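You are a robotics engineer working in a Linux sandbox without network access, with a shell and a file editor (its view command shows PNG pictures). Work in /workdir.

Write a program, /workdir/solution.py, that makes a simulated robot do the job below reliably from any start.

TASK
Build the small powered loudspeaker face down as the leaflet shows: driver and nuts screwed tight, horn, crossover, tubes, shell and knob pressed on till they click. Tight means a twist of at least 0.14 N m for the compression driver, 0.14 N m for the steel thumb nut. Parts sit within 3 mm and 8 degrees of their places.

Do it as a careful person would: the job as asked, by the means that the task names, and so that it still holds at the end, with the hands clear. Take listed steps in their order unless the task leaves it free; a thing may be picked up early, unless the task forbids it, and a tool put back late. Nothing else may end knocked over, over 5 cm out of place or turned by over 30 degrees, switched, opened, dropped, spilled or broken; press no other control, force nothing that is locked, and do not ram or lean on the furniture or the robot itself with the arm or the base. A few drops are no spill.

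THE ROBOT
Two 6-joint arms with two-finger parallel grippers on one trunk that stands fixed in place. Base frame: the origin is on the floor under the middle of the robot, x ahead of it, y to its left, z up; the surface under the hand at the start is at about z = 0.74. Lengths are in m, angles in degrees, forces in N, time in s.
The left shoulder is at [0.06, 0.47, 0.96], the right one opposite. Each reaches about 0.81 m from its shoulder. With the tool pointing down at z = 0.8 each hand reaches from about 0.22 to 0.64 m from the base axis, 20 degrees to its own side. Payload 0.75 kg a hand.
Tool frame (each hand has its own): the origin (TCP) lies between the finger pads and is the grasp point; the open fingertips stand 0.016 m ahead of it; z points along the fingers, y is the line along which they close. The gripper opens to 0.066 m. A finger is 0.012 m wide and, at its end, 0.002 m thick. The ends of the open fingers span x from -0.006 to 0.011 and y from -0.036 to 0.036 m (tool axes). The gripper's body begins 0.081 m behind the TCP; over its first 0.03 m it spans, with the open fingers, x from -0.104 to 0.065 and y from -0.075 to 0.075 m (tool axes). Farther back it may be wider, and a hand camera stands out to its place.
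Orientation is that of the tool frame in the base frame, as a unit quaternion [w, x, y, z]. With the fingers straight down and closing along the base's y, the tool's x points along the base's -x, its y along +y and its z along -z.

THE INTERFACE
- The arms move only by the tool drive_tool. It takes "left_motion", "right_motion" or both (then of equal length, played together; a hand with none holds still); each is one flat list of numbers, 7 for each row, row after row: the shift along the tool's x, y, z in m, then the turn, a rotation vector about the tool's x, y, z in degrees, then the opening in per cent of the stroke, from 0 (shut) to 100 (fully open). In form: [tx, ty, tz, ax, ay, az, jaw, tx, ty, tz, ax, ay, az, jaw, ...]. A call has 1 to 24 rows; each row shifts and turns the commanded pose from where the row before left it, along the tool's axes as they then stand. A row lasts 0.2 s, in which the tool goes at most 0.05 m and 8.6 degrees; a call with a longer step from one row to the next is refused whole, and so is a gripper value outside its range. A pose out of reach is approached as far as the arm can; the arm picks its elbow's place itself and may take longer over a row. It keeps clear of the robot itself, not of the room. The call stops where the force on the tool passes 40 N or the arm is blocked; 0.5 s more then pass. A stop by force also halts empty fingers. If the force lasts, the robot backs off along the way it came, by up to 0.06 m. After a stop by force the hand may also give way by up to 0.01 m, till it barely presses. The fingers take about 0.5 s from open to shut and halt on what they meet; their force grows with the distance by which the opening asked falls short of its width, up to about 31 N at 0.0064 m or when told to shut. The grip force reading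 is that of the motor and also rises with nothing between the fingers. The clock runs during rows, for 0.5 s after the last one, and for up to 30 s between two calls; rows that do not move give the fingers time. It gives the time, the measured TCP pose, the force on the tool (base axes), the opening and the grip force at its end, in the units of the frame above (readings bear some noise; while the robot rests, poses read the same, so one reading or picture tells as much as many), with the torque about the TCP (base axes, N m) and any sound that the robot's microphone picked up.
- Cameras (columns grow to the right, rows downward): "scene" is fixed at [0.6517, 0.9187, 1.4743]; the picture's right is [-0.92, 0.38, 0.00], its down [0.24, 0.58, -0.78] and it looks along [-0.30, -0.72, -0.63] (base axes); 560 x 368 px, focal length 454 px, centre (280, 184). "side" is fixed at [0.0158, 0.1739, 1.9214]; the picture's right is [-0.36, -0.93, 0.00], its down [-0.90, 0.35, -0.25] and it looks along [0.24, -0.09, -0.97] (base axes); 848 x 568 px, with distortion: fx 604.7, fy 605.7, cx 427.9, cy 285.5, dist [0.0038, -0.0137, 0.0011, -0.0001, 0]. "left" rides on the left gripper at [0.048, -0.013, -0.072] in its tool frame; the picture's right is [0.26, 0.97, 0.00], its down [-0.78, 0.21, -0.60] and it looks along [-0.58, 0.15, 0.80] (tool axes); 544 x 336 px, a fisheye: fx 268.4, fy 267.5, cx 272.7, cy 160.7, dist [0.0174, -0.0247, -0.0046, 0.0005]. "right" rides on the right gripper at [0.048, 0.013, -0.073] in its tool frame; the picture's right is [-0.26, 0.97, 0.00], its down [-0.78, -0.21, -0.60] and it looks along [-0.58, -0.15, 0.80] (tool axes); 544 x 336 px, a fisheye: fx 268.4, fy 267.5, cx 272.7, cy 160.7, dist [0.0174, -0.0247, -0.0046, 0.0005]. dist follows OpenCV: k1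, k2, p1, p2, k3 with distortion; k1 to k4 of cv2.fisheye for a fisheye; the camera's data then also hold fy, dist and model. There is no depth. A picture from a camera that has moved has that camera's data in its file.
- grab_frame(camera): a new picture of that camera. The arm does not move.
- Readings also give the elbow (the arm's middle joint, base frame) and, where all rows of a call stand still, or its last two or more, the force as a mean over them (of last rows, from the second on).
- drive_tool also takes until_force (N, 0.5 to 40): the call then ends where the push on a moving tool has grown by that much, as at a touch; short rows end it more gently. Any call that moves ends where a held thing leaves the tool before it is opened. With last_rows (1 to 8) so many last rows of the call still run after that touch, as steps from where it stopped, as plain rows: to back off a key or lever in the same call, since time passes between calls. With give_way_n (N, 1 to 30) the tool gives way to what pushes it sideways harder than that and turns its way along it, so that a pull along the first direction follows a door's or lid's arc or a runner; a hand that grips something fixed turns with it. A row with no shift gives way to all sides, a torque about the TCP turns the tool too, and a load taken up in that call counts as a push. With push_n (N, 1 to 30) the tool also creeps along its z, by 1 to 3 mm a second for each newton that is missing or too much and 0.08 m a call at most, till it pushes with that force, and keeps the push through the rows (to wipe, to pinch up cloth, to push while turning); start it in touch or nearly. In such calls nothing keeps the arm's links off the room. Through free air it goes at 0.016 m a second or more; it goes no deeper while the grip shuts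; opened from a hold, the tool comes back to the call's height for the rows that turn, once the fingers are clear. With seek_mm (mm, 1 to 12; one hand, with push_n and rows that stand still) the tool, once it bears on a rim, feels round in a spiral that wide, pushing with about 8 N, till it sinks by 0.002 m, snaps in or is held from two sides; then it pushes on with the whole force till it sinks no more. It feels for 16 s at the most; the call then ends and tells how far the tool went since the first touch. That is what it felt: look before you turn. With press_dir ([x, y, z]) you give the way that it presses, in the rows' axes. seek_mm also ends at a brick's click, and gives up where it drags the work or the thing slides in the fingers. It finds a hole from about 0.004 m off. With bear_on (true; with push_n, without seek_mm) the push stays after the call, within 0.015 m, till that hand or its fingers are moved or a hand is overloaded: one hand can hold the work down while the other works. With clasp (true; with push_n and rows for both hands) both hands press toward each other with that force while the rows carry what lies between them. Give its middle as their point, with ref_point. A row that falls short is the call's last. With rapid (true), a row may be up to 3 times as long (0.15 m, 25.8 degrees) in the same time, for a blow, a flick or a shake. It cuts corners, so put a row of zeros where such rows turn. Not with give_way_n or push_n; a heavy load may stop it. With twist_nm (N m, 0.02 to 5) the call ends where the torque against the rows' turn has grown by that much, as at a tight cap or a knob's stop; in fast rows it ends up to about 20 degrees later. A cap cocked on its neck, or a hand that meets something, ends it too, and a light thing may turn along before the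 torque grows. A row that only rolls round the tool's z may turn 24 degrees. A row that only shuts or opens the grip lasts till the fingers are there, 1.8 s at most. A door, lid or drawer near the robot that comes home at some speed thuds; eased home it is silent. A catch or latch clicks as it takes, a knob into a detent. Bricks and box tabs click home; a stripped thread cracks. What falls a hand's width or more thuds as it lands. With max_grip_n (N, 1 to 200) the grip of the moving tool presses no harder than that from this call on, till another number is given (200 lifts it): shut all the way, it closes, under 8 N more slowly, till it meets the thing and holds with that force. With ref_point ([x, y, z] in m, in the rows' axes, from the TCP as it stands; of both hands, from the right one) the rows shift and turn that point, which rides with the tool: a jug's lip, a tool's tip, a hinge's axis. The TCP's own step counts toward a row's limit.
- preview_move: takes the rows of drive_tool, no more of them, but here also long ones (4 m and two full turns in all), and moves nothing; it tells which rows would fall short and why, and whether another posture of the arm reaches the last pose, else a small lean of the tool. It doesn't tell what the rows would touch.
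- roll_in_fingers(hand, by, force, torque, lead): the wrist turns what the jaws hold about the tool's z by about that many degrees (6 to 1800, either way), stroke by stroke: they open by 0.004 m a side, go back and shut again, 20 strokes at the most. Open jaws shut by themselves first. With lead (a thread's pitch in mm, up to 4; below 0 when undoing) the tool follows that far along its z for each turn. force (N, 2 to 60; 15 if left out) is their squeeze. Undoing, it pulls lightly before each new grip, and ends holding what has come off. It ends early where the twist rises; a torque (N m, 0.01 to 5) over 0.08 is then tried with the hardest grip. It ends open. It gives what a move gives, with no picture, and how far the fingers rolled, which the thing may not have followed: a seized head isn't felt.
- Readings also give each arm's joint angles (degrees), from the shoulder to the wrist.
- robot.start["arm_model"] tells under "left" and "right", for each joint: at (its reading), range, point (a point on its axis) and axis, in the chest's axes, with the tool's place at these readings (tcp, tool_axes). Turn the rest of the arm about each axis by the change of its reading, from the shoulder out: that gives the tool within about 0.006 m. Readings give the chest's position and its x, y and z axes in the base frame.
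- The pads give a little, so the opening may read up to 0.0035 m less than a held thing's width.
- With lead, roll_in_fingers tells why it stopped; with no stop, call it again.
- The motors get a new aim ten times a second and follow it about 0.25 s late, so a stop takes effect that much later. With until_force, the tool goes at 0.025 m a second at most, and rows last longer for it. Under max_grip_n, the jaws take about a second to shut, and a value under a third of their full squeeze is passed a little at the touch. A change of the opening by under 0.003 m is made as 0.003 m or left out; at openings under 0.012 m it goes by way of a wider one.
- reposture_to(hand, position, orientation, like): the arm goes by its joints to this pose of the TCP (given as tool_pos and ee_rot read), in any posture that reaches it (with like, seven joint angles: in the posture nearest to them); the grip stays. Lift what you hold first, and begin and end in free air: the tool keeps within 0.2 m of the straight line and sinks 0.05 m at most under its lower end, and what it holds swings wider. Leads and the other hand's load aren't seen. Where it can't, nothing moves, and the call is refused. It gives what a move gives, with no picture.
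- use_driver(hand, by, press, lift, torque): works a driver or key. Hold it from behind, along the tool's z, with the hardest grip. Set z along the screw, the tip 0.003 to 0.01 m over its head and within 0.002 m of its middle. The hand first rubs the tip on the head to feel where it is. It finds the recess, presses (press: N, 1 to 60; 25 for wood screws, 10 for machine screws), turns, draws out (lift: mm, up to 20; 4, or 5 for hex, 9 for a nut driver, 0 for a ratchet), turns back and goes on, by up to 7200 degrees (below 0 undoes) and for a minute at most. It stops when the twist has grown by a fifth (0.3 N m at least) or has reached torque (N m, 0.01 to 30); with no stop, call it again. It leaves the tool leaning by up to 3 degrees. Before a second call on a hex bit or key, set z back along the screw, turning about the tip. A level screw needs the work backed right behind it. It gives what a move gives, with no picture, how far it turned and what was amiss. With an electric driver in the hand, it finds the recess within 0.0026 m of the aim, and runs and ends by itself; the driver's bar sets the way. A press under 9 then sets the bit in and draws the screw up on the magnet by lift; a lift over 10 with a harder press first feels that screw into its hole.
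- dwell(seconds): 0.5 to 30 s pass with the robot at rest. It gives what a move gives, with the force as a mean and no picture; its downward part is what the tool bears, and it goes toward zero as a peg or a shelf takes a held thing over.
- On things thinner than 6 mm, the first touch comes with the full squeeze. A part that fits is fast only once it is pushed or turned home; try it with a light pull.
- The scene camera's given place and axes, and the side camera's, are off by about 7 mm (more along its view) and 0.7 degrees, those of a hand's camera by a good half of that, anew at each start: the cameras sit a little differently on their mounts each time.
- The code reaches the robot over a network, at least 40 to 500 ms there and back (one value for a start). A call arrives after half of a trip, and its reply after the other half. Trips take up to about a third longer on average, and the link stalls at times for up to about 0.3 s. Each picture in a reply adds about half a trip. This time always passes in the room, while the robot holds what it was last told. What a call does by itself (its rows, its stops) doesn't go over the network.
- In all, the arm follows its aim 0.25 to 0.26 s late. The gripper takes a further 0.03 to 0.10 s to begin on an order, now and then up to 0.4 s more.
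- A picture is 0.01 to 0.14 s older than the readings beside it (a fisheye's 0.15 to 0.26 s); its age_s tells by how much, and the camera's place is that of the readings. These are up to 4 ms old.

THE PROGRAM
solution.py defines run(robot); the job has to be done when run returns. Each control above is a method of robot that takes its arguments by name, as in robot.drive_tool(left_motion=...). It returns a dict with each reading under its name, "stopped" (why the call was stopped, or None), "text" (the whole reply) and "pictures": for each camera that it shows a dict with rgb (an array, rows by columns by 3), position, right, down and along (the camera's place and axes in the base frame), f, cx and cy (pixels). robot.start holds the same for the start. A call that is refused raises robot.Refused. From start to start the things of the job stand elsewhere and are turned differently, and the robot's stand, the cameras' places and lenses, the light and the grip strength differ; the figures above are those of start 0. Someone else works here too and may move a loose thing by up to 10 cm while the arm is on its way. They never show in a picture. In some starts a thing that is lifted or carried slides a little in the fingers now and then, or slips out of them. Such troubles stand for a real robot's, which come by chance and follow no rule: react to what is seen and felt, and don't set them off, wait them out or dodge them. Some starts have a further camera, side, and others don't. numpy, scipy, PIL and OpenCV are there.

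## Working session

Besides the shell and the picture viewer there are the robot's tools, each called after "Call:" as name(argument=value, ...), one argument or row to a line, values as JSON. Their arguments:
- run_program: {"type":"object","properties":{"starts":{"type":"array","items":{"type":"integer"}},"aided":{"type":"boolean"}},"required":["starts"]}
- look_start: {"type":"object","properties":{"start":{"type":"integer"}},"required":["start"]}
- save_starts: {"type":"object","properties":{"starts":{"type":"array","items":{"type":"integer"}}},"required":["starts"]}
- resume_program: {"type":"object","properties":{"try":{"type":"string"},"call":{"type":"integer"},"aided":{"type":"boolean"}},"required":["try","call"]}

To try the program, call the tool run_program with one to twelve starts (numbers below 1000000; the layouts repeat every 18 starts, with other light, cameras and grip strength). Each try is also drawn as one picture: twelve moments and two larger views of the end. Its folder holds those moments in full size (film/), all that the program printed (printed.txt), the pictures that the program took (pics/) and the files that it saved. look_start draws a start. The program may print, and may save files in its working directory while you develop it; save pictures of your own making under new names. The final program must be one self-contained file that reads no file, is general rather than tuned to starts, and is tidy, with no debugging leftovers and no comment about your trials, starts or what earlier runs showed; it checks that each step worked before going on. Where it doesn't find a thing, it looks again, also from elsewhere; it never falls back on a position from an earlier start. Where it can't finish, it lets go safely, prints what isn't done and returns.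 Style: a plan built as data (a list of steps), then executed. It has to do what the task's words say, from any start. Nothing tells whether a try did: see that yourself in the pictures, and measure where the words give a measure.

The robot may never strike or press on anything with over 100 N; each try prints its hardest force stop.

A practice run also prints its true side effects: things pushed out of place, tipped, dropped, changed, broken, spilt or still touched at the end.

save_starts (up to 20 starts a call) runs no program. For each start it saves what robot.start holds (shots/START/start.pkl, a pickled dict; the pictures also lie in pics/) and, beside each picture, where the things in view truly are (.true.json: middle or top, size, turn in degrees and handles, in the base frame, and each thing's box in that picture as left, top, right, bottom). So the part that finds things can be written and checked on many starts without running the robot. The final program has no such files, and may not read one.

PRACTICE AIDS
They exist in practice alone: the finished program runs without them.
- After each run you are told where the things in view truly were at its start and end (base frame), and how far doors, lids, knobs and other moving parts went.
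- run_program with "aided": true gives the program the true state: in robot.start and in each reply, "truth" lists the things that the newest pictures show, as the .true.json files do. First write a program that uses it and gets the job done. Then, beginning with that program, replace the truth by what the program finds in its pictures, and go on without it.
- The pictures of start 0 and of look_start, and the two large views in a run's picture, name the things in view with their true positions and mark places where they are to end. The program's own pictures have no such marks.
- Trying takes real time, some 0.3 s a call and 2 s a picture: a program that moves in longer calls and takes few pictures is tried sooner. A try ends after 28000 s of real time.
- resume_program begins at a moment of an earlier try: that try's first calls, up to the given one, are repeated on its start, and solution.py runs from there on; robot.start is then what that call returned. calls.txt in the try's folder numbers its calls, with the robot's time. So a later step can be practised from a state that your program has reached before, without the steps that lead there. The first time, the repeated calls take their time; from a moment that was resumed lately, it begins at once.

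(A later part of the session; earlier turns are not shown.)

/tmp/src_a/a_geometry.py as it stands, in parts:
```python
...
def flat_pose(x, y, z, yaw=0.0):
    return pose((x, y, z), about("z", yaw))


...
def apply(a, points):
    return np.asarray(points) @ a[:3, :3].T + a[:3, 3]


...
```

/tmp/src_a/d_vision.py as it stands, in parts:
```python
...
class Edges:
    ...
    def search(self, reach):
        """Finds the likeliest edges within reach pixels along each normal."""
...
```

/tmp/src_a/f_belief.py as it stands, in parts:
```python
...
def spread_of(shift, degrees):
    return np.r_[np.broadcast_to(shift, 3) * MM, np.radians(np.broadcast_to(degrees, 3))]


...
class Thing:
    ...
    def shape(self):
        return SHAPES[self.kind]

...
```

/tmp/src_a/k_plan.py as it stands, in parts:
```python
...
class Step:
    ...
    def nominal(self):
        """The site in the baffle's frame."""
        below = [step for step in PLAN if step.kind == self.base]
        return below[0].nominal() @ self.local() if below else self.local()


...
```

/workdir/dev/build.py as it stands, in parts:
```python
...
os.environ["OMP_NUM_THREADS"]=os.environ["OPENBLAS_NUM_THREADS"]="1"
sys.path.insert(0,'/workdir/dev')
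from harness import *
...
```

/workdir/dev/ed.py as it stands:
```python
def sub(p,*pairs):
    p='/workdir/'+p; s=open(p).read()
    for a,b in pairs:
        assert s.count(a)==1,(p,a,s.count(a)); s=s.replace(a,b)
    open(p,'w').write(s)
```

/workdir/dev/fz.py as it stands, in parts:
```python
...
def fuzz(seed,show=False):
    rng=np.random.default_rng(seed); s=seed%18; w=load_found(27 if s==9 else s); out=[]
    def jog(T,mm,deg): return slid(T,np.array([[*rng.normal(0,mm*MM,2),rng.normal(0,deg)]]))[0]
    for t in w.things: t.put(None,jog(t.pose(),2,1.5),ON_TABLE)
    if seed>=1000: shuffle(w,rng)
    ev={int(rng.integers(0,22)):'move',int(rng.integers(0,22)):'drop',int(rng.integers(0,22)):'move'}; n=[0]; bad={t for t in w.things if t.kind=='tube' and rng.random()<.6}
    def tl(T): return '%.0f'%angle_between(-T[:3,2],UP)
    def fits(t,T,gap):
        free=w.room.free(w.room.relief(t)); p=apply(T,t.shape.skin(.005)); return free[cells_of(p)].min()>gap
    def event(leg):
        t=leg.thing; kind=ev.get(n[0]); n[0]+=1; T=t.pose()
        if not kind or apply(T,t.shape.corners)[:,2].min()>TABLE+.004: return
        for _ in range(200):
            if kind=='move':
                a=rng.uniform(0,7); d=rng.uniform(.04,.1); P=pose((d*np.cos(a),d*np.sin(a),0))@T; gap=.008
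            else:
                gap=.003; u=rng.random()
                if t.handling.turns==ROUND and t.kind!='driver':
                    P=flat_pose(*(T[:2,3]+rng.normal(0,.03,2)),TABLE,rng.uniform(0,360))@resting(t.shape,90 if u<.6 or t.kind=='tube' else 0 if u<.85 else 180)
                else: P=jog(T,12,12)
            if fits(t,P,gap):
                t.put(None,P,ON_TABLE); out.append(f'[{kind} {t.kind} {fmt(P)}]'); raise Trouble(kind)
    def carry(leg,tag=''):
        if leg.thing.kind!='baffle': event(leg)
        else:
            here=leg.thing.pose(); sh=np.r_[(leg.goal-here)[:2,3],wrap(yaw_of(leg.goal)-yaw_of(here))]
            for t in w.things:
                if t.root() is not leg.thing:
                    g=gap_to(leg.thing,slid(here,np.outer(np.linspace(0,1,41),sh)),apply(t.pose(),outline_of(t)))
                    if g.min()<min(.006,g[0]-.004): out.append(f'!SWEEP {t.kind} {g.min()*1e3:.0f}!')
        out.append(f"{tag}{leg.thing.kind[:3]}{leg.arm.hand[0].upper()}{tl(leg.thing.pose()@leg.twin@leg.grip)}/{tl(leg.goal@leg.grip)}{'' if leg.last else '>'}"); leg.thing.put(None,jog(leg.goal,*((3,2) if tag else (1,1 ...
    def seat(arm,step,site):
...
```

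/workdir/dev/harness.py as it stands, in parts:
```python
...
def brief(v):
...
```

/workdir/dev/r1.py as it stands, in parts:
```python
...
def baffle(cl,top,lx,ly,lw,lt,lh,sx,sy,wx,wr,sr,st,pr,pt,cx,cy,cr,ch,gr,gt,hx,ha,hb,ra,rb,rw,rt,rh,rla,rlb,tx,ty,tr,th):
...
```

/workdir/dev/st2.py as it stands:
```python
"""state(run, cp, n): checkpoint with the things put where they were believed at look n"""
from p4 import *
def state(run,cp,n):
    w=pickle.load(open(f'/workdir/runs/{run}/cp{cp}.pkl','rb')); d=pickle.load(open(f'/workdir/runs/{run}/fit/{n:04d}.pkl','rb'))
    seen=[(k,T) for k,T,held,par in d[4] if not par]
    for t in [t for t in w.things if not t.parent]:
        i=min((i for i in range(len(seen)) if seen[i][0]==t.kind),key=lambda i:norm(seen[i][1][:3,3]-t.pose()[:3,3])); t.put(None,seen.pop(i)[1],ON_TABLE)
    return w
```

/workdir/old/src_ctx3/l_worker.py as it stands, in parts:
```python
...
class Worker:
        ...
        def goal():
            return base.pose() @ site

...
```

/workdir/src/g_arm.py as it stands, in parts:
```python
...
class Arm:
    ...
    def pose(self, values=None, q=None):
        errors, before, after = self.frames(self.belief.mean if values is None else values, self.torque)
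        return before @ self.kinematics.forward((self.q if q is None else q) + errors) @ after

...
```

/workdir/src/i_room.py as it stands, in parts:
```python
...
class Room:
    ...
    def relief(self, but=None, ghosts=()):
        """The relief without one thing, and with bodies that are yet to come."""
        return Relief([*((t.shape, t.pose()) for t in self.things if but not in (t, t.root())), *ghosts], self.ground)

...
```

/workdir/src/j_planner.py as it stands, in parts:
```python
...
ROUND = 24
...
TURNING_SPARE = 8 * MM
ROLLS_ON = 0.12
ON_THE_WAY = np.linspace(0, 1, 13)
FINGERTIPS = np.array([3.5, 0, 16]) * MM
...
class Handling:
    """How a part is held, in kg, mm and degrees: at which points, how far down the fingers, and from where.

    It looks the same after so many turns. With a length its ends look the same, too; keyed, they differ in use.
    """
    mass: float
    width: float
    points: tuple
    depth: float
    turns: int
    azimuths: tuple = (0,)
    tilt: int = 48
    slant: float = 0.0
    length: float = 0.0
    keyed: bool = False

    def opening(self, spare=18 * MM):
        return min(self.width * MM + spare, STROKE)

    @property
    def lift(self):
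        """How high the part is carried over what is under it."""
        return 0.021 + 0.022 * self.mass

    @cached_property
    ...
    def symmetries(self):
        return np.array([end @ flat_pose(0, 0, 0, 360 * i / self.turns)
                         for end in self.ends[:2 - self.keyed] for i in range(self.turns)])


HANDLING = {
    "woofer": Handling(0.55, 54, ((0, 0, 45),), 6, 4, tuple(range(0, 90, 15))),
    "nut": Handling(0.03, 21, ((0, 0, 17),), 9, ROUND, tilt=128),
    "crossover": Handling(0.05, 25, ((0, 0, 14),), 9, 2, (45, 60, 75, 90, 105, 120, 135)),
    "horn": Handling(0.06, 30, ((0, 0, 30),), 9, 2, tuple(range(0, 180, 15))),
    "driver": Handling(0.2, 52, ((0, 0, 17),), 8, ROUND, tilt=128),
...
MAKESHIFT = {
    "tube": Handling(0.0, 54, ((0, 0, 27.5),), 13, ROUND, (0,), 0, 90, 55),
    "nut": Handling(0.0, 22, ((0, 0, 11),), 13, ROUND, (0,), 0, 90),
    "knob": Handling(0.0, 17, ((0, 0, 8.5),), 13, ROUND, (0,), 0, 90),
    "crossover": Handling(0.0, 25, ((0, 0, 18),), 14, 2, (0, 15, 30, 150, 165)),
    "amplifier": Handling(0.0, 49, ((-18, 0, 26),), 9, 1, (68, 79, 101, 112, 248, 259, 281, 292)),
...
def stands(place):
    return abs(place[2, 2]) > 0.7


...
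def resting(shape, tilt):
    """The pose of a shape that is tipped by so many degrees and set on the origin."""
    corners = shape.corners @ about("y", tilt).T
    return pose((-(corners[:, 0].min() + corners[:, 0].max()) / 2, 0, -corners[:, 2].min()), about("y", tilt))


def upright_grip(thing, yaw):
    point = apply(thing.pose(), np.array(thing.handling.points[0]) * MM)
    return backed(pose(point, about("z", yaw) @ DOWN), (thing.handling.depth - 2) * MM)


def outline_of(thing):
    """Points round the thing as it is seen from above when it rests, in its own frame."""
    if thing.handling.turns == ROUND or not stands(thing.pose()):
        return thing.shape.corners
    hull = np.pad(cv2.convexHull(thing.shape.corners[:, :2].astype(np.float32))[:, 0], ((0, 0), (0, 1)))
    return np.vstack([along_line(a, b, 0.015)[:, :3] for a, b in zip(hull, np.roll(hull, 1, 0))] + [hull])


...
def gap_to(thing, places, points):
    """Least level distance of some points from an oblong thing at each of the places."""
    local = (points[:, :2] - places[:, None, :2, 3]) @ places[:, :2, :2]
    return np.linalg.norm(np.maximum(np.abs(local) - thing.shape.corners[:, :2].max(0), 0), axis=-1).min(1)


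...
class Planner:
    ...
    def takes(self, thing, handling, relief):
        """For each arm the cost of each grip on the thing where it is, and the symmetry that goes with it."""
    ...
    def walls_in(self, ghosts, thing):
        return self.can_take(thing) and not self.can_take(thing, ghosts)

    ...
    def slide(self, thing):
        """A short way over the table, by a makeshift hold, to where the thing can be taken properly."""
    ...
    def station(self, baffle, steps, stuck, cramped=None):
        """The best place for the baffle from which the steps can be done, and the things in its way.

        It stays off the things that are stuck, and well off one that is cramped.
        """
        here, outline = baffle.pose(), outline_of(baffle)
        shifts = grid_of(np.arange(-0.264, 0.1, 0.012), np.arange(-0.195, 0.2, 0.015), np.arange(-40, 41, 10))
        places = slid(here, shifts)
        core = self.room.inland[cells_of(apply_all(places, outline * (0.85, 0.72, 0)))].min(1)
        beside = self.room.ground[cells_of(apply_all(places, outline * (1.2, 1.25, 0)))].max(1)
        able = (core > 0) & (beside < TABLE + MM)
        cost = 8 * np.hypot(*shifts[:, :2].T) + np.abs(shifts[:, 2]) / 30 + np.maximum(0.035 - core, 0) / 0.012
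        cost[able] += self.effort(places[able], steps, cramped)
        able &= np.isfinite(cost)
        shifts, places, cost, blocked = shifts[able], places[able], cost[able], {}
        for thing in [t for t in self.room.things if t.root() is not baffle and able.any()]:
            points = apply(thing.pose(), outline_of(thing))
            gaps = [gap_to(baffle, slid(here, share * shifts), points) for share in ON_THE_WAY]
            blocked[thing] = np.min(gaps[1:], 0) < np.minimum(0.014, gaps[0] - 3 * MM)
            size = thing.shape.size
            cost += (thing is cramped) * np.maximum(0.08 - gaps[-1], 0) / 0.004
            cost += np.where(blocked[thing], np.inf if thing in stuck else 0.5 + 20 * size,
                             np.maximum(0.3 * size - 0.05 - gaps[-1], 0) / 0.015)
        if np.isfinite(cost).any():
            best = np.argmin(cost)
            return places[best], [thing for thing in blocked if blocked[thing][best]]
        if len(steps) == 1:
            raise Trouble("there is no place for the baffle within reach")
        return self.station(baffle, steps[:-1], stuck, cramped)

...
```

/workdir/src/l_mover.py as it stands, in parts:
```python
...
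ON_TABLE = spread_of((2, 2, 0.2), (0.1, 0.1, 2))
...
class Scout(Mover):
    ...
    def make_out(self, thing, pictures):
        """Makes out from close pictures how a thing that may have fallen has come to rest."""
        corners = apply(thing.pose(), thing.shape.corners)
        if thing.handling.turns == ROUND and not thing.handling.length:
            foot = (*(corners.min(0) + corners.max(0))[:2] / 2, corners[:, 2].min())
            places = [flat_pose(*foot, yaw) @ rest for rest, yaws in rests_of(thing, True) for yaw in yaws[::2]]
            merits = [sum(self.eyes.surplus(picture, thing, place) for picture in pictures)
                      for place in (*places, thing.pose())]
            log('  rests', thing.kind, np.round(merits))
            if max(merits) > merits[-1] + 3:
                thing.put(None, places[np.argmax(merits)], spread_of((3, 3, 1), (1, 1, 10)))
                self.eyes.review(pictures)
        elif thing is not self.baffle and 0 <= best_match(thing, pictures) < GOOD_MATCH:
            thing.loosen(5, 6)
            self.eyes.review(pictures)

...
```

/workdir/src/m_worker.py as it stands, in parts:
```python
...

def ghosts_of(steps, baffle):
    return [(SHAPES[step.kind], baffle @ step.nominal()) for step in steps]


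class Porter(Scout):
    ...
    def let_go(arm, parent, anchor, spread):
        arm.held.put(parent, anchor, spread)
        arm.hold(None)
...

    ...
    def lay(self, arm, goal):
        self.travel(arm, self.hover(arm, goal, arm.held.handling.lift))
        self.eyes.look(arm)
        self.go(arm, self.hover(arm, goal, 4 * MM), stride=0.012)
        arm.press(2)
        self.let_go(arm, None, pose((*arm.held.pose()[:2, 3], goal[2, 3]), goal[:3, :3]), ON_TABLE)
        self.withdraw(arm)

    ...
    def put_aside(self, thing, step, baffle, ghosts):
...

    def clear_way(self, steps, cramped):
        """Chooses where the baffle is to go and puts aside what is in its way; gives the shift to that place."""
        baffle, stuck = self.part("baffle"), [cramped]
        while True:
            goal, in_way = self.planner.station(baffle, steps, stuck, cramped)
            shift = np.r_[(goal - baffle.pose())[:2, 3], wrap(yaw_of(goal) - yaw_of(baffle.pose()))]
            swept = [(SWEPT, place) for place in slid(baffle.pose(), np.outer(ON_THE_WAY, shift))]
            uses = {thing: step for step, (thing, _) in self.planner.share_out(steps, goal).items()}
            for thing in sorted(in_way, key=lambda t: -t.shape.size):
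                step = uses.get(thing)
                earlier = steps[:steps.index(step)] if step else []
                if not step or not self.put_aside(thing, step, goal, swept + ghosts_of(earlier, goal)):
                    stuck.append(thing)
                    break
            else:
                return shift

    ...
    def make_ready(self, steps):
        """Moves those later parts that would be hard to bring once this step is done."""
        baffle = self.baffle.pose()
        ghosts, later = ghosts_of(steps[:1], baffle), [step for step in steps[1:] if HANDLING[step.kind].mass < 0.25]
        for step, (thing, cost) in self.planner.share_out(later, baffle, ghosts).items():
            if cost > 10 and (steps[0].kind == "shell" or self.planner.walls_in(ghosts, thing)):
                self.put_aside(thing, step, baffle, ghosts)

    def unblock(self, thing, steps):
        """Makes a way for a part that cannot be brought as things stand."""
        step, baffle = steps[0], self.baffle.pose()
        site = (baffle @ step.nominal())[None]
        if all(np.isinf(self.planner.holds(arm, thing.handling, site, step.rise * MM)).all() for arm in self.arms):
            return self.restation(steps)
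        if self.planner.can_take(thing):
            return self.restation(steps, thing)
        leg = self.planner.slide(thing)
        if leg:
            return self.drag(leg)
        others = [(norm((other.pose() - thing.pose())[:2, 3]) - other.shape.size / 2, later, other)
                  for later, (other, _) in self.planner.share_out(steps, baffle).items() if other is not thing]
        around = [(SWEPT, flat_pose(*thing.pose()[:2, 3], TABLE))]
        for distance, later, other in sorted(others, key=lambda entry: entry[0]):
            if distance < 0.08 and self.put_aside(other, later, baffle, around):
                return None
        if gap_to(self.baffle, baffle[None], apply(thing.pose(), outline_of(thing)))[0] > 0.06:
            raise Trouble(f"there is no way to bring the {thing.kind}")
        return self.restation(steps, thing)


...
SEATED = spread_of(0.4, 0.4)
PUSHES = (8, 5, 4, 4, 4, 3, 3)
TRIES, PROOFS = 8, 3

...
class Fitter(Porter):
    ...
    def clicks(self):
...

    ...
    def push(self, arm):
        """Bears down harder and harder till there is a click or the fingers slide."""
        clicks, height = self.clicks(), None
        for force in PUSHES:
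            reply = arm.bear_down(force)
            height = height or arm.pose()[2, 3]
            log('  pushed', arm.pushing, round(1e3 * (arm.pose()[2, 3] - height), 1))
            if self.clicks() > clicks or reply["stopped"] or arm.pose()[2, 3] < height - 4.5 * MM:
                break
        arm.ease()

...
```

```bash
cd /workdir; cat src/g_arm.py
```

```text
# ---------------------------------------------------------------- arms

STROKE = 0.066
SOFTNESS = np.radians([0.17, 0.168, 0.168, 0.6, 0.6, 0.0])
FRICTION = np.radians([0.24, 0.09, 0.06, 0.12, 0.05, 0.2])
LOAD_FRICTION = np.radians([0.0, 0.088, 0.1, 0.1, 0.1, 0.0])
SLACK = np.radians([0.07, 0.07, 0.07, 0.15, 0.15, 0.25])
MOST_ROWS = 24


class Trouble(Exception):
    """A step did not go as it should."""


class Arm:
    """One arm: where it truly is by its readings and their estimated errors, and how to get it somewhere."""

    def __init__(self, robot, belief, hand):
        start = robot.start
        self.robot, self.belief, self.hand = robot, belief, hand
        self.kinematics = Kinematics(start["arm_model"][hand], np.array(start["chest position"]))
        self.mount = inverse(tool_of(start, hand)) @ Picture(start["pictures"][hand]).read
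        self.offsets = belief.add(np.radians([0.9, 0.9, 1.2, 2.5, 2.2, 3.2]))
        self.sag = belief.add(np.radians([0.03, 0.06]))
        self.stand = belief.add(spread_of(2.0, (0.25, 0.25, 0.01)))
        self.reach = belief.add(np.array([0.3, 0.3, 1.5]) * MM)
        self.slack = belief.add(SLACK)
        self.seat = belief.add(spread_of(3.0, 0.3))
        self.side = np.sign(self.kinematics.shoulder[1])
        self.held, self.load, self.width, self.jaw, self.pushing = None, 0.0, 0.0, 100.0, 0.0
        self.picture, self.tint, self.clicks, self.halted = None, None, 0, False
        self.q = self.kinematics.solve(tool_of(start, hand))
        self.way = np.zeros(6)
        self.note(start)

    def note(self, reply):
        q = self.kinematics.solve(tool_of(reply, self.hand))
        moved = np.degrees(np.abs(q - self.q)).max()
        keep = np.exp(-moved / 12) * (0.85 if moved > 0.15 else 1.0)
        self.belief.loosen(self.slack, SLACK * np.sqrt(1 - keep ** 2), keep)
        self.q, self.opening, self.reply = q, reply[self.hand + "_grip_width"], reply
        self.torque = self.kinematics.weight(q, self.load)

    def slots(self):
        return [*self.offsets, *self.sag, *self.stand, *self.reach, *self.slack]

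    def frames(self, values, torque):
        """Joint errors, and the errors before the shoulder and after the last joint."""
        errors = values[self.offsets] + values[self.slack]
        errors[1:3] += values[self.sag] * torque[1:3]
        shoulder = self.kinematics.shoulder
        return errors, pose(shoulder) @ nudge(values[self.stand]) @ pose(-shoulder), pose(values[self.reach])

    def pose(self, values=None, q=None):
        errors, before, after = self.frames(self.belief.mean if values is None else values, self.torque)
        return before @ self.kinematics.forward((self.q if q is None else q) + errors) @ after

    def camera_seat(self, values=None):
        step = (self.belief.mean if values is None else values)[self.seat]
        return pose(step[:3]) @ self.mount @ pose(rotation=turn(step[3:]))

    def camera(self, values=None):
        return self.pose(values) @ self.camera_seat(values)

    def joints_for(self, tool):
        """What the joints read when the tool is truly there."""
        torque = self.kinematics.weight(self.kinematics.solve(tool), self.load)
        errors, before, after = self.frames(self.belief.mean, torque)
        return self.kinematics.solve(inverse(before) @ tool @ inverse(after)) - errors

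    def lead(self, q, way):
        """How far the command is ahead of joints that move this way."""
        torque = self.kinematics.weight(q, self.load)
        return way * (FRICTION + LOAD_FRICTION * np.abs(torque)) - SOFTNESS * torque

    def call(self, control, **arguments):
        reply = getattr(self.robot, control)(**arguments)
        self.note(reply)
        self.clicks += any("heard" in line and "snap" in line for line in reply["text"].splitlines())
        if reply["stopped"]:
            self.halted, self.pushing = True, 0.0
        return reply

    def brace(self):
        """A stop makes the measured pose the command; this gives the command its lead again."""
        if self.halted:
            self.halted, self.way, forward = False, np.zeros(6), self.kinematics.forward
            self.drive(split_step(inverse(forward(self.q)) @ forward(self.q + self.lead(self.q, self.way)), self.jaw))

    def hold(self, thing, load=0.0):
        self.held, self.load, self.width = thing, load, self.opening

    def has_lost(self):
        return self.held is not None and self.opening < 0.4 * self.width

    def drive(self, rows, **options):
        return self.call("drive_tool", **{self.hand + "_motion": [float(v) for row in rows for v in row]}, **options)

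    def follow(self, path, rest=0, **options):
        """Leads the joint readings along a path, with the command ahead by the joints' sag and friction."""
        self.brace()
        rows, way, last = [], np.zeros(6), self.q
        command = self.kinematics.forward(self.q + self.lead(self.q, self.way))
        for q in path:
            going = np.abs(q - last) > np.radians(0.06)
            way, last = np.where(going, np.sign(q - last), way), np.where(going, q, last)
            before, command = command, self.kinematics.forward(q + self.lead(q, way))
            rows += split_step(inverse(before) @ command, self.jaw)
        rows += [[0] * 6 + [self.jaw]] * rest
        self.way = way
        for first in range(0, len(rows), MOST_ROWS):
            reply = self.drive(rows[first:first + MOST_ROWS], **options)
            if reply["stopped"]:
                break
        return reply

    def path_to(self, tool, start, stride, degrees=7.0):
        """Joint path on which the wrist goes straight and the tool turns about the vertical as far as it can.

        Where that would twist the forearm round, the hand's joints turn evenly instead.
        """
        kinematics, goal = self.kinematics, self.joints_for(tool)
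        a, b = kinematics.forward(start), kinematics.forward(goal)
        change = b[:3, :3] @ a[:3, :3].T
        tilt = rotvec(about("z", -yaw_of(change)) @ change)
        wrists = [p[:3, 3] - kinematics.hand * p[:3, 2] for p in (a, b)]
        rolled = np.degrees(goal[0] - start[0] - goal[5] + start[5] - goal[3] * np.cos(goal[4])
                            + start[3] * np.cos(start[4]))
        yaw = rolled + wrap(yaw_of(change) - rolled)
        count = int(np.ceil(1.25 * max(norm(b[:3, 3] - a[:3, 3]) / stride,
                                       np.hypot(yaw, np.degrees(norm(tilt))) / degrees, 0.1)))
        path, shares = [], np.arange(1, count + 1) / count
        shares = 0.5 * shares + 0.25 * (1 - np.cos(np.pi * shares))
        for share in shares:
            rotation = about("z", share * yaw) @ turn(share * tilt) @ a[:3, :3]
            wrist = wrists[0] + share * (wrists[1] - wrists[0])
            q = kinematics.solve(pose(wrist + kinematics.hand * rotation[:, 2], rotation))
            expected = start[5] + share * (goal[5] - start[5])
            q[5] = expected + np.radians(wrap(np.degrees(q[5] - expected)))
            path.append(q)
        twists, bends = np.degrees(np.transpose(path)[3:5])
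        if np.abs(twists).max() > 82 or bends.min() < 9 or np.abs(np.diff([start, *path], axis=0)).max() > 0.45:
            for q, share in zip(path, shares):
                q[3:] = start[3:] + share * (goal[3:] - start[3:])
        return path

    def path_through(self, tools, stride):
        path = [self.q]
        for tool in tools:
            path += self.path_to(tool, path[-1], stride)
        return path[1:]

    def move(self, *tools, stride=0.04, rest=0, **options):
        return self.follow(self.path_through(tools, stride), rest, **options)

    def is_wound(self):
        """Whether the forearm has rolled over into the other posture."""
        return abs(self.reply[self.hand + "_joint angles"][4]) > 110

    def unwind(self, tool):
        q = self.kinematics.solve(tool)
        x, y, z, w = Rotation.from_matrix(tool[:3, :3]).as_quat()
        self.call("reposture_to", hand=self.hand, position=tool[:3, 3].tolist(), orientation=[w, x, y, z],
                  like=np.insert(np.degrees(q * self.kinematics.signs), 2, 0).tolist())
        self.halted = True

    def miss(self, tool):
        """Distance and angle from the tool to a pose."""
        step = step_of(inverse(self.pose()) @ tool)
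        return norm(step[:3]), float(np.degrees(norm(step[3:])))

    def settle(self, tool, within):
        """Corrects the pose till it is good enough, asking a little less each time, and less of the height."""
        for leeway in (1, 1.3, 1.6, 2, 2.4, 2.8):
            if norm((self.pose() - tool)[:3, 3] * (1, 1, 0.55)) < leeway * within and self.miss(tool)[1] < 0.8 * leeway:
                break
            self.move(tool, stride=0.01, rest=1)

    def aim_jaws(self, opening):
        self.jaw = float(np.clip(100 * opening / STROKE, 0, 100))

    def still(self, rows, **options):
        return self.drive([[0] * 6 + [self.jaw]] * rows, **options)

    def grip(self, opening, force=200):
        self.aim_jaws(opening)
        return self.still(1, max_grip_n=force)

    def roll(self, degrees, pace, rest=0, **options):
        """Turns the last joint alone, by pace degrees a row; gives the reply and how far it went.

        That shakes the other joints a little way out of their friction.
        """
        count, before = min(int(abs(degrees) / pace) + 1, MOST_ROWS - rest), self.q[5]
        rows = [[0] * 5 + [np.clip(degrees / count, -pace, pace), self.jaw]] * count
        reply = self.drive(rows + [[0] * 6 + [self.jaw]] * rest, **options)
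        self.way = self.way * (1 - min(abs(degrees) / 1200, 0.25))
        return reply, float(np.degrees(self.q[5] - before))

    def bear_down(self, force):
        """Adds to the downward push by leading the command as far as the soft joints give to that force."""
        self.brace()
        kinematics = self.kinematics
        give = SOFTNESS * (kinematics.weight(self.q, force / 9.81) - kinematics.weight(self.q))
        step = step_of(inverse(kinematics.forward(self.q)) @ kinematics.forward(self.q + give))
        rows = [[*share * step[:3], *np.degrees(share * step[3:]), self.jaw] for share in (0.4, 0.35, 0.25, 0, 0)]
        self.pushing += force
        return self.drive(rows)

    def ease(self):
        if self.pushing:
            self.bear_down(-self.pushing)

    def press(self, force, rows=4, **options):
        """Creeps straight down till the tool pushes with this force."""
        self.brace()
        here, lower = (self.kinematics.forward(self.joints_for(lifted(self.pose(), -depth))) for depth in (0, 0.01))
        down = unit((inverse(here) @ lower)[:3, 3])
        return self.still(rows, push_n=force, press_dir=down.tolist(), **options)


def split_step(step, jaw):
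    """Rows short enough for the robot that make up a step of the tool."""
    spin = rotvec(step[:3, :3])
    count = int(max(norm(step[:3, 3]) / 0.049, np.degrees(norm(spin)) / 8.5)) + 1
    return [[*(turn(-spin * i / count) @ step[:3, 3] / count), *np.degrees(spin / count), jaw] for i in range(count)]
```

```bash
cd /workdir; cat > dev/pu.py <<'E'
"""push statistics"""
import glob,re,sys,collections
rows=collections.defaultdict(list)
for f in sorted(g for r in sys.argv[1:] for g in glob.glob(f'/workdir/runs/{r}_start*/log.txt')):
    step=mode=None; cur=[]; prev=''
    for l in open(f):
        if l.startswith('seat '): mode='grip'
        if l.startswith('press_on'): mode='poke'
        if l.startswith('fit '): step=l.split()[-1]
        if l.startswith('  pushed'):
            F=eval(re.search(r'F=(\[.*?\])',prev).group(1)); cur.append((float(l.split()[1]),F[2],'snap' in prev,float(l.split()[2])))
        elif cur and not l.startswith('  #') or cur and 'look' in l:
            rows[step,mode].append(f"{cur[-1][0]:.0f}/{cur[-1][1]:.0f}"+('' if cur[-1][2] else f'X{cur[-1][3]:.1f}')); cur=[]
        prev=l
for k,v in rows.items(): print(k,len(v),' '.join(v))
E
python3 dev/pu.py 024 030
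```

```text
('crossover', 'grip') 20 31/13X-0.0 31/18 25/17 31/17 21/18 21/16 21/20 21/19 31/14X-0.7 21/16 25/17 28/17 25/15 21/17 21/19 31/16X-0.0 21/18 21/19 21/18 13/17
('crossover', 'poke') 3 17/15 17/16 17/17
('horn', 'grip') 20 21/22 21/18 21/21 21/22 31/16X0.0 21/21 25/22 17/22 28/20 21/20 31/17X-0.3 28/20 25/24 25/22 25/23 21/20 28/20 25/22 25/21 21/24
('tube', 'grip') 63 17/15 31/28X-0.7 17/15 17/17 31/26X-0.8 17/20 31/17X-0.7 17/17 31/23X-2.3 8/17 13/16 17/19 21/17 31/26X-1.4 13/17 31/28X-1.8 13/16 8/18 31/16X-0.1 17/18 31/25X-0.3 17/18 13/18 31/26X-2.9 8/18 13/16 31/16X0.3 31/17 13/17 31/28X-1.0 25/17 28/14 31/17X-0.5 17/19 31/15X-0.3 17/15 31/15 13/15 31/21X-4.0 21/19 31/26X-0.5 21/18 31/24X-1.9 13/15 17/16 13/17 31/25X-2.7 17/16 31/25X-1.0 17/17 28/14 13/19 31/22X-0.5 17/17 13/18 31/21X-0.2 17/17 31/28X-0.6 17/17 31/26X-1.1 17/19 31/25X-3.6 25/16
('tube', 'poke') 23 31/29X-0.5 31/26X-0.5 31/26X-0.3 31/28X-0.3 31/25X-0.1 31/29X0.1 31/29X-0.2 31/27X-0.3 31/27X-0.1 31/26X-0.5 31/28X-0.3 31/27X0.1 31/28X-0.6 31/27X0.1 31/27X-0.7 31/26X-0.5 31/27X-0.2 31/28X-0.2 31/27X-0.5 31/24X-0.1 31/26X-0.2 31/27X-0.1 31/28X-0.2
('shell', 'poke') 21 25/24 21/22 31/18X-0.3 21/23 25/23 21/20 25/24 21/16 21/22 25/24 21/22 21/20 25/23 17/20 25/23 28/21 25/20 21/21 25/23 25/23 25/21
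('knob', 'grip') 19 21/12 31/13X-1.2 31/13X-0.5 31/16X-0.7 31/13X-1.6 31/14X-0.3 31/15X-0.3 25/16 21/17 31/15X-0.7 21/15 31/16X-0.7 21/16 31/15X-0.6 31/13X-0.4 31/12X-0.4 21/15 31/17X-0.2 25/16
('knob', 'poke') 12 31/26X-1.4 17/15 17/16 21/19 13/15 17/17 13/16 13/14 13/12 31/19X-0.9 13/16 13/16
('horn', 'poke') 2 25/19 25/20
```

```bash
cd /workdir; cat src/c_parts.py; grep -n "resting\|tilt 90/\|lying" src/*.py | head -20; grep -ho "nut:[0-9./]*\[[^]]*tilt [0-9]*/[0-9]*\]" runs/0{23,24,30}_start*/log.txt | grep -o "/[0-9]*\]" | sort | uniq -c | sort -rn | head -12;  grep -ho "knob:[0-9./]*\[[^]]*tilt [0-9]*/[0-9]*\]" runs/0{23,24,30}_start*/log.txt | grep -o "/[0-9]*\]" | sort | uniq -c | sort -rn | head -12
```

```text
# ---------------------------------------------------------------- parts

SIDES = (-1, 1)


def rail(back, foot, crest, length, top):
    """A ridge on the baffle along y; its upright face is at x = back."""
    return np.array([(back + i * width, j * length / 2, z) for width, z in ((foot, 20), (crest, top))
                     for i, j in ((0, -1), (1, -1), (1, 1), (0, 1))])


def baffle_shape():
    shape = Shape().box("black", 0, 0, 290, 190, 0, 6.5).box("wood", 0, 0, 290, 190, 6.5, 20)
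    shape.spot("black", -68, 0, 52, 20).box("black", 88, 0, 45.8, 65.8, 20, 20.1, edges=BOX_EDGES[4:8])
    for quarter in range(4):
        rim, seat = ((rail(134.6, 4.7, 0.8, 140, 27.9), rail(34.4, -3.6, -2, 60, 26.8)),
                     (rail(84.6, 4.7, 0.8, 240, 27.9), rail(44.4, -3.6, -2, 44, 26.8)))[quarter % 2]
        spin = about("z", 90 * quarter).T
        shape.hull("wood", rim @ spin).hull("black", seat @ spin + (88, 0, 0))
    for k in SIDES:
        shape.cone("steel", -68 + k * 50, k * 50, 1.9, 20, 38).cone("white", -68 + k * 50, -k * 50, 1.9, 20, 32)
        shape.cone("white", 24, k * 47, 5, 20, 25.2).cone("white", 24, k * 47, 1.7, 25.2, 33.5)
        shape.cone("black", 100, k * 64, 10.2, 20, 26.6)
    return shape


def woofer_shape():
    shape = Shape().box("plate", 0, 0, 120, 120, 0, 4.2).cone("black", 0, 0, 50.9, 4.2, 32, 20)
    shape.cone("brass", 0, 0, 25, 32, 35.8).cone("black", 0, 0, 27, 35.8, 51.8).cone("brass", 0, 0, 25, 51.8, 55.8)
    strut = np.array([(r + d, y, z) for r, z in ((55.2, 4.2), (24.2, 35.6))
                      for d, y in ((-3, -6), (0, -6), (0, 6), (-3, 6))])
    for quarter in range(4):
        shape.hull("plate", strut @ about("z", 90 * quarter).T, [(1, 5), (2, 6), (1, 2)])
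        shape.spot("steel", *(about("z", 90 * quarter) @ (50, 50, 0))[:2], 3.2, 4.2)
    return shape


def amplifier_shape():
    shape = Shape().box("plate", 0, 0, 176, 120, 11, 15).box("blue", -18, 0, 44, 80, 15, 33)
    shape.box("black", 0, 0, 110, 80, 0, 11, edges=())
    shape.cone("steel", 36.3, 26.3, 3, 15, 25.7).spot("steel", 36.3, 26.3, 5.9, 15).spot("black", 36.5, -28, 12.4, 15)
    for k in SIDES:
        shape.spot("steel", k * 77, 0, 3.2, 15)
    return shape


def horn_shape():
    shape = Shape().box("grey", 0, 0, 60, 80, 0, 3).box("grey", 0, 0, 52, 72, 3, 21.8, (22, 22))
    shape.cone("black", 0, 0, 15, 21.8, 36).cone("brass", 0, 0, 12.4, 36, 43.3)
    return shape.cone("brass", 0, 0, 12.4, 43.3, 44.9, 8.9).spot("black", 0, 0, 8.8, 45)


def crossover_shape():
    shape = Shape().box("green", 0, 0, 30, 110, 0, 1.7).cone("copper", 0, 0, 11.6, 1.7, 19)
    shape.cone("green", 0, 0, 13.1, 19, 20)
    for k in SIDES:
        shape.box("yellow", 0, k * 27.2, 21.6, 10.8, 1.7, 13.4).spot("steel", 0, k * 47, 2.3, 1.7)
    return shape


def shell_shape():
    shape = Shape().box("orange", 171.5, 0, 9, 104, 51, 68)
    for k in SIDES:
        shape.box("shell", k * 105, 0, 80, 190, 88.5, 93).box("shell", 0, k * 72.5, 130, 45, 88.5, 93)
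        shape.box("shell", 0, k * 92.5, 290, 5, 0, 88.5).box("shell", k * 142.5, 0, 5, 180, 0, 88.5)
        shape.cone("steel", k * 77, 0, 1.7, 93, 110).box("orange", 156, k * 46.5, 22, 11, 51, 68)
    return shape


SHAPES = {
    "baffle": baffle_shape(), "woofer": woofer_shape(), "amplifier": amplifier_shape(), "horn": horn_shape(),
    "crossover": crossover_shape(), "shell": shell_shape(),
    "driver": Shape().cone("steel", 0, 0, 24.4, 0, 11.6).cone("grey", 0, 0, 26, 11.6, 22.8).cone(
        "steel", 0, 0, 24.7, 22.8, 28),
    "nut": Shape().cone("steel", 0, 0, 7.5, 0, 12).cone("steel", 0, 0, 10.5, 12, 22).spot("bore", 0, 0, 2.6, 22),
    "knob": Shape().cone("yellow", 0, 0, 11, 0, 17).spot("bore", 0, 0, 3.3, 0),
    "tube": Shape().cone("red", 0, 0, 13.3, 0, 55).spot("black", 0, 0, 10.9, 0).spot("black", 0, 0, 10.7, 55),
}
FINGER_TIP = [(-19.6, 5, -35), (18.5, 5, -35), (18.5, 24.1, -35), (-19.6, 24.1, -35),
              (-1.6, 0.1, 16), (8.5, 0.1, 16), (8.5, 1.7, 16), (-1.6, 1.7, 16)]
FINGER_ROOT = [(-32, 8, -66), (30, 8, -66), (30, 40, -66), (-32, 40, -66), *FINGER_TIP[:4]]
FINGER = Shape().hull("finger", FINGER_TIP, BOX_EDGES[4:]).hull("finger", FINGER_ROOT, [])
MIRROR = np.diag([1.0, -1.0, 1.0, 1.0])
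src/j_planner.py:111:def resting(shape, tilt):
src/j_planner.py:231:            rests = 4 * rests + [flat_pose(0, 0, 0, yaw) @ resting(thing.shape, 90) for yaw in range(0, 360, 20)]
src/j_planner.py:232:            rests += 4 * [resting(thing.shape, 180)] if upward < -0.7 else []
src/l_mover.py:107:        rests.append((resting(thing.shape, 90), range(0, 180 if handling.length else 360, 12)))
src/l_mover.py:109:        rests.append((resting(thing.shape, 180), [0]))
    519 /0]
    193 /1]
     50 /77]
     29 /180]
     12 /90]
      6 /2]
      5 /6]
      4 /7]
      2 /5]
      1 /9]
      1 /91]
      1 /8]
    160 /179]
    109 /1]
     87 /178]
     77 /180]
     53 /0]
      8 /177]
      7 /2]
      1 /90]
      1 /89]
      1 /3]
```

```bash
cd /workdir; cat > /tmp/e.py <<'E'
import sys; sys.path.insert(0,'/workdir/dev')
from ed import sub
sub('src/j_planner.py',
('''    It looks the same after so many turns. With a length its ends look the same, too; keyed, they differ in use.
''','''    It looks the same after so many turns. With a length its ends look the same, too; keyed, they differ in use.
    A round one that lies on its side is tipped by so many degrees.
'''),
('''    keyed: bool = False
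''','''    keyed: bool = False
    tipped: float = 90.0
'''),
('''9, ROUND, tilt=128),
    "crossover"''','''9, ROUND, tilt=128, tipped=77),
    "crossover"'''),
('''            rests = 4 * rests + [flat_pose(0, 0, 0, yaw) @ resting(thing.shape, 90) for yaw in range(0, 360, 20)]
''','''            lying = resting(thing.shape, handling.tipped)
            rests = 4 * rests + [flat_pose(0, 0, 0, yaw) @ lying for yaw in range(0, 360, 20)]
'''),
('''ROLLS_ON = 0.12
''','''ELBOW_ROOM, ROLLS_ON = 0.13, 0.12
'''),
('''np.maximum(0.08 - gaps[-1], 0) / 0.004''','''np.maximum(ELBOW_ROOM - gaps[-1], 0) / 0.005'''))
sub('src/l_mover.py',
('''resting(thing.shape, 90), range''','''resting(thing.shape, handling.tipped), range'''),
('''spread_of((3, 3, 1), (1, 1, 10))''','''spread_of((3, 3, 0.4), (1, 1, 10))'''))
sub('src/m_worker.py',
('''            for thing in sorted(in_way, key=lambda t: -t.shape.size):
                step = uses.get(thing)
                earlier = steps[:steps.index(step)] if step else []
                if not step or not self.put_aside(thing, step, goal, swept + ghosts_of(earlier, goal)):
''','''            built = ghosts_before(steps[0], goal)
            in_way += [thing for thing in uses if thing not in in_way + stuck and self.planner.walls_in(built, thing)]
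            for thing in sorted(in_way, key=lambda t: -t.shape.size):
                step = uses.get(thing)
                if not step or not self.put_aside(thing, step, goal, swept + ghosts_before(step, goal)):
'''),
('''def ghosts_of(steps, baffle):
    return [(SHAPES[step.kind], baffle @ step.nominal()) for step in steps]
''','''def ghosts_before(step, baffle):
    """The bodies that make up the loudspeaker when a step begins."""
    parts = [(SHAPES[earlier.kind], baffle @ earlier.nominal()) for earlier in PLAN[:PLAN.index(step)]]
    return [(SHAPES["baffle"], baffle), *parts]
'''),
('''        baffle = self.baffle.pose()
        ghosts, later = ghosts_of(steps[:1], baffle), [step for step in steps[1:] if HANDLING[step.kind].mass < 0.25]
''','''        baffle, later = self.baffle.pose(), [step for step in steps[1:] if HANDLING[step.kind].mass < 0.25]
        ghosts = [(SHAPES[steps[0].kind], baffle @ steps[0].nominal())]
'''),
('''outline_of(thing)))[0] > 0.06:''','''outline_of(thing)))[0] > ELBOW_ROOM - 0.015:'''),
('''PUSHES = (8, 5, 4, 4, 4, 3, 3)
''','''PUSHES, FIRM = (8, 5, 4, 4, 4, 3, 3, 4, 4, 4, 4), 25
'''),
('''        """Bears down harder and harder till there is a click or the fingers slide."""
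''','''        """Bears down harder and harder till there is a click, the fingers slide or the push is firm."""
'''),
('''            if self.clicks() > clicks or reply["stopped"] or arm.pose()[2, 3] < height - 4.5 * MM:
''','''            firm = arm.pushing > FIRM + 5 and reply[arm.hand + "_wrist_force"][2] > FIRM
            if self.clicks() > clicks or reply["stopped"] or firm or arm.pose()[2, 3] < height - 4.5 * MM:
'''))
sub('dev/fz.py',
('''flat_pose(*(T[:2,3]+rng.normal(0,.03,2)),TABLE,rng.uniform(0,360))@resting(t.shape,90 if''','''flat_pose(*(T[:2,3]+share*(leg.goal-T)[:2,3]+rng.normal(0,.03,2)),TABLE,rng.uniform(0,360))@resting(t.shape,t.handling.tipped if'''),
('''gap=.003; u=rng.random()''','''gap=.003; u=rng.random(); share=rng.random()*(seed%2)'''),
('''int(rng.integers(0,22)):'move'}; n=[0]''','''int(rng.integers(0,22)):'move'}; n=[0]
    if seed%2: ev.update({int(i):'drop' for i in rng.integers(12,28,3)})
    n=[0]'''))
E
python3 /tmp/e.py; cat > /tmp/q.py <<'E'
import sys; sys.path.insert(0,'/workdir/dev')
from st2 import *
for n in (1014,1041):
    w=state('030_start129',931,n); P=w.planner
    for t in w.things:
        if not t.parent and t is not w.baffle:
            t.handling=HANDLING[t.kind]
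            if not stands(t.pose()):
                T=t.pose(); a=T[:3,2]; t.put(None,flat_pose(*apply(T,t.shape.corners.mean(0))[:2],TABLE,np.degrees(np.arctan2(a[1],a[0])))@resting(t.shape,77),ON_TABLE)
            r=w.room.relief(t)
            print(t.kind,fmt(t.pose()),t.pose()[:3,2].round(2),'gap %.3f'%gap_to(w.baffle,w.baffle.pose()[None],apply(t.pose(),outline_of(t)))[0],[round(float(c.min()),1) for c,_ in P.takes(t,t.handling,r).values()],[round(float(c.min()),1) for c,_ in P.takes(t,MAKESHIFT[t.kind],r).values()],brief(P.slide(t)))
E
python3 /tmp/q.py; grep -n "ghosts_of" src/*.py dev/*.py
```

```text
nut (434.7,212.5,747.5) yaw -106.0 tilt 77.0 [-0.27 -0.94  0.22] gap 0.012 [inf, inf] [inf, inf] Leg(left nut tilt 35 from (434.7,212.5,747.5) yaw -106.0 tilt 77.0 to (434.7,257.5,747.5) yaw -86.0 tilt 77.0 cost 9.2 last=True)
nut (327.5,-165.5,740.0) yaw 0.0 tilt 0.0 [0. 0. 1.] gap 0.050 [inf, 0.2] [inf, inf] Leg(right nut tilt 8 from (327.5,-165.5,740.0) yaw 0.0 tilt 0.0 to (312.5,-150.5,740.0) yaw 65.0 tilt 0.0 cost 0.3 last=True)
knob (343.7,-222.6,739.8) yaw -0.0 tilt 0.0 [-0.  0.  1.] gap 0.086 [inf, 0.2] [inf, inf] Leg(right knob tilt 8 from (343.7,-222.6,739.8) yaw -0.0 tilt 0.0 to (358.7,-237.6,739.8) yaw 85.0 tilt 0.0 cost 0.3 last=True)
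nut (434.7,212.5,747.5) yaw -106.3 tilt 77.0 [-0.27 -0.94  0.22] gap 0.064 [1.0, inf] [inf, inf] Leg(left nut tilt 19 from (434.7,212.5,747.5) yaw -106.3 tilt 77.0 to (419.7,197.5,747.5) yaw -66.3 tilt 77.0 cost 1.8 last=True)
nut (327.5,-165.4,740.1) yaw 0.0 tilt 0.0 [0. 0. 1.] gap 0.020 [inf, 1.0] [inf, inf] Leg(right nut tilt 16 from (327.5,-165.4,740.1) yaw 0.0 tilt 0.0 to (297.5,-165.4,740.1) yaw 55.0 tilt 0.0 cost 5.0 last=True)
knob (343.8,-222.6,739.8) yaw -0.0 tilt 0.0 [-0.  0.  1.] gap 0.025 [inf, 1.5] [inf, inf] Leg(right knob tilt 16 from (343.8,-222.6,739.8) yaw -0.0 tilt 0.0 to (328.8,-252.6,739.8) yaw -125.0 tilt 0.0 cost 4.6 last=True)
```

```bash
cd /workdir/dev; (timeout 1500 python3 fz.py 2 100 to 160 > /tmp/fz_a.txt 2>&1 &); sleep 575; cut -c1-60 /tmp/fz_a.txt
```

```text
100 10 ok 64s | wooR0/0> driR16/16> nutL0/0> ~bafL0/0 wooR32
101 11 ok 67s | tubL2/2> nutL8/8> ~bafL0/0 wooR32/32 nutL0/0
102 12 ok 57s | wooR16/16> [drop horn (356.5,-152.2,740.0) y
104 14 ok 76s | tubR6/6> tubL42/48> nutL0/0> [move nut (349.
103 13 FAIL second plate nut: the nut does not get to its si
105 15 ok 63s | wooR0/0> horR8/8> nutR0/0> ~bafL0/0 wooR16/1
106 16 ok 39s | tubL6/6> nutL24/24> nutL8/8> nutR0/0> ~bafL0
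107 17 ok 59s | horR8/8> [move tube (396.1,-13.7,753.0) yaw 
108 0 ok 58s | [move horn (244.8,4.8,740.0) yaw 92.2 tilt 0.
109 1 ok 56s | nutL0/0> nutR0/0> nutL16/16> ~bafL0/0 [move w
110 2 ok 44s | horR0/0> tubL2/2> nutR0/0> knoL0/0> ~bafL0/0 
111 3 ok 70s | [move tube (364.4,120.7,753.0) yaw -25.5 tilt
112 4 ok 63s | wooR16/16> horR8/8> nutL0/0> nutR0/0> knoL16/
114 6 ok 70s | [drop woofer (539.3,-91.8,740.0) yaw -92.4 ti
113 5 ok 91s | wooR32/32> horR0/0> tubR2/2> nutL0/0> nutL0/0
```

```bash
cd /workdir/dev; grep "^103" /tmp/fz_a.txt; python3 -c "
import cv2; im=cv2.imread('/tmp/fz103.png'); cv2.imwrite('/workdir/view/a.png',cv2.resize(im,None,fx=1.5,fy=1.5))"
```

```text
103 13 FAIL second plate nut: the nut does not get to its site 181s | wooR8/8> horR0/0> [drop nut (332.8,-57.1,762.0) yaw 0.0 tilt 180.0] nutR0/0> knoR0/0> ~bafL8/8 wooR8/8 nutL0/0 (l330) ~bafL8/8 !the nut does not get to its site! nutL0/0 (l319) croR32/32> croR8/8 horR0/0 driR0/0 (r329) tubR2/2> tubR50/40 [drop tube (378.1,-180.0,753.3) yaw -84.3 tilt 90.0] [move tube (335.6,-151.1,753.3) yaw -84.3 tilt 90.0] tubR2/2> tubR42/48> tubR0/0 tubR48/42> [move tube (283.2,-494.7,753.3) yaw 100.4 tilt 90.0] tubR42/48 nutL8/8> nutR0/0> sheL0/0 ampR0/0> [drop amplifier (451.0,-390.3,740.0) yaw 55.5 tilt 0.0] [drop amplifier (449.1,-397.1,740.0) yaw 55.5 tilt 0.0] ampR24/24 nutL0/0 (l320) ~bafL0/0 !the nut does not get to its site! !the nut does not get to its site! !the nut does not get to its site!
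```

View /workdir/view/a.png

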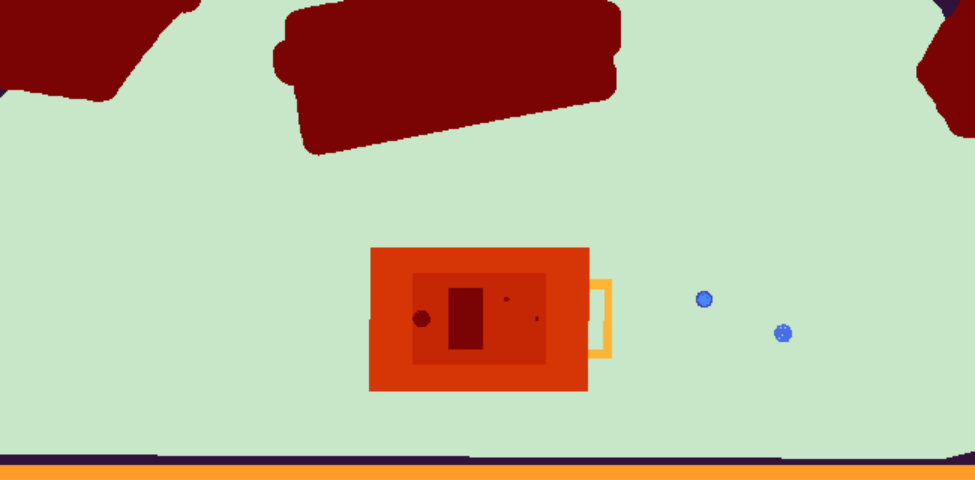

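```bash
cd /workdir; pkill -f fz.py; cut -c1-40 /tmp/fz_a.txt | grep -v " ok"; cat > /tmp/e.py <<'E'
import sys; sys.path.insert(0,'/workdir/dev')
from ed import sub
sub('src/j_planner.py',
('''            lying = resting(thing.shape, handling.tipped)
            rests = 4 * rests + [flat_pose(0, 0, 0, yaw) @ lying for yaw in range(0, 360, 20)]
''','''            lying = resting(thing.shape, 90 if upward < -0.7 else handling.tipped)
            rests = 4 * rests + [flat_pose(0, 0, 0, yaw) @ lying for yaw in range(0, 360, 20)]
'''),
('''def upright_grip(thing, yaw):''','''def settled(thing, place):
    """How a thing comes to rest when it is let go of at a place on the table."""
    if stands(place) or thing.handling.turns != ROUND:
        return place
    corners, yaw = apply(place, thing.shape.corners), np.degrees(np.arctan2(place[1, 2], place[0, 2]))
    return flat_pose(*(corners.min(0) + corners.max(0))[:2] / 2, TABLE, yaw) @ resting(thing.shape, thing.handling.tipped)


def upright_grip(thing, yaw):'''))
sub('src/j_planner.py',('''    corners, yaw = apply(place, thing.shape.corners), np.degrees(np.arctan2(place[1, 2], place[0, 2]))
    return flat_pose(*(corners.min(0) + corners.max(0))[:2] / 2, TABLE, yaw) @ resting(thing.shape, thing.handling.tipped)
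''','''    middle, yaw = apply(place, thing.shape.corners[:, 2].max() / 2 * UP), np.degrees(np.arctan2(*place[1::-1, 2]))
    return flat_pose(*middle[:2], TABLE, yaw) @ resting(thing.shape, thing.handling.tipped)
'''))
sub('src/m_worker.py',
('''        self.let_go(arm, None, pose((*arm.held.pose()[:2, 3], goal[2, 3]), goal[:3, :3]), ON_TABLE)
''','''        self.let_go(arm, None, settled(arm.held, pose((*arm.held.pose()[:2, 3], goal[2, 3]), goal[:3, :3])), ON_TABLE)
'''))
sub('dev/fz.py',("leg.thing.put(None,jog(leg.goal,","leg.thing.put(None,jog(leg.goal if leg.last else settled(leg.thing,leg.goal),"))
E
python3 /tmp/e.py; cat > /tmp/q.py <<'E'
import sys; sys.path.insert(0,'/workdir/dev')
from st2 import *
w=state('030_start129',931,1014)
for k in('nut','tube','knob'):
    t=[t for t in w.things if t.kind==k][0]; t.handling=HANDLING[k]
    P=flat_pose(.4,.1,TABLE,33)@resting(t.shape,90)@t.handling.symmetries[-3]; print(fmt(P),P[:3,2].round(2),fmt(settled(t,P)),settled(t,P)[:3,2].round(2))
E
python3 /tmp/q.py; cd dev;  (timeout 2500 python3 fz.py 2 103 $(seq 115 170) > /tmp/fz_a.txt 2>&1 &); sleep 420; cut -c1-60 /tmp/fz_a.txt
```

```text
103 13 FAIL second plate nut: the nut do
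(390.8,94.0,750.5) yaw -12.0 tilt 90.0 [0.84 0.54 0.  ] (390.7,94.0,747.5) yaw 33.0 tilt 77.0 [0.82 0.53 0.22]
(423.1,115.0,753.3) yaw -12.0 tilt 90.0 [-0.84 -0.54 -0.  ] (423.0,115.0,753.3) yaw -147.0 tilt 90.0 [-0.84 -0.54  0.  ]
(392.9,95.4,751.0) yaw -12.0 tilt 90.0 [0.84 0.54 0.  ] (392.9,95.4,751.0) yaw 33.0 tilt 90.0 [0.84 0.54 0.  ]
115 7 ok 70s | wooR32/32> horR0/0> [drop driver (336.6,87.1,
103 13 ok 116s | wooR8/8> horR0/0> [drop nut (332.8,-57.1,76
116 8 ok 55s | nutL0/0> ~bafL0/0 wooR32/32 nutL0/0 (l330) nu
117 9 ok 43s | wooR32/32> [drop horn (422.3,-81.6,740.0) yaw
118 10 ok 59s | [move woofer (431.6,-141.6,740.0) yaw -101.8
119 11 ok 60s | tubR2/2> nutL8/8> knoR0/0> ~bafL0/0 [move wo
120 12 ok 60s | horR0/0> tubR42/48> nutL0/0> [move nut (305.
121 13 ok 73s | [move woofer (531.3,-178.3,740.0) yaw -86.8 
122 14 ok 70s | tubR6/6> [move tube (270.0,-81.2,753.0) yaw 
123 15 ok 73s | tubL2/2> nutL8/8> nutL0/0> nutL8/8> ~bafL16/
124 16 ok 56s | tubL2/2> nutL24/24> nutL8/8> [drop nut (330.
```

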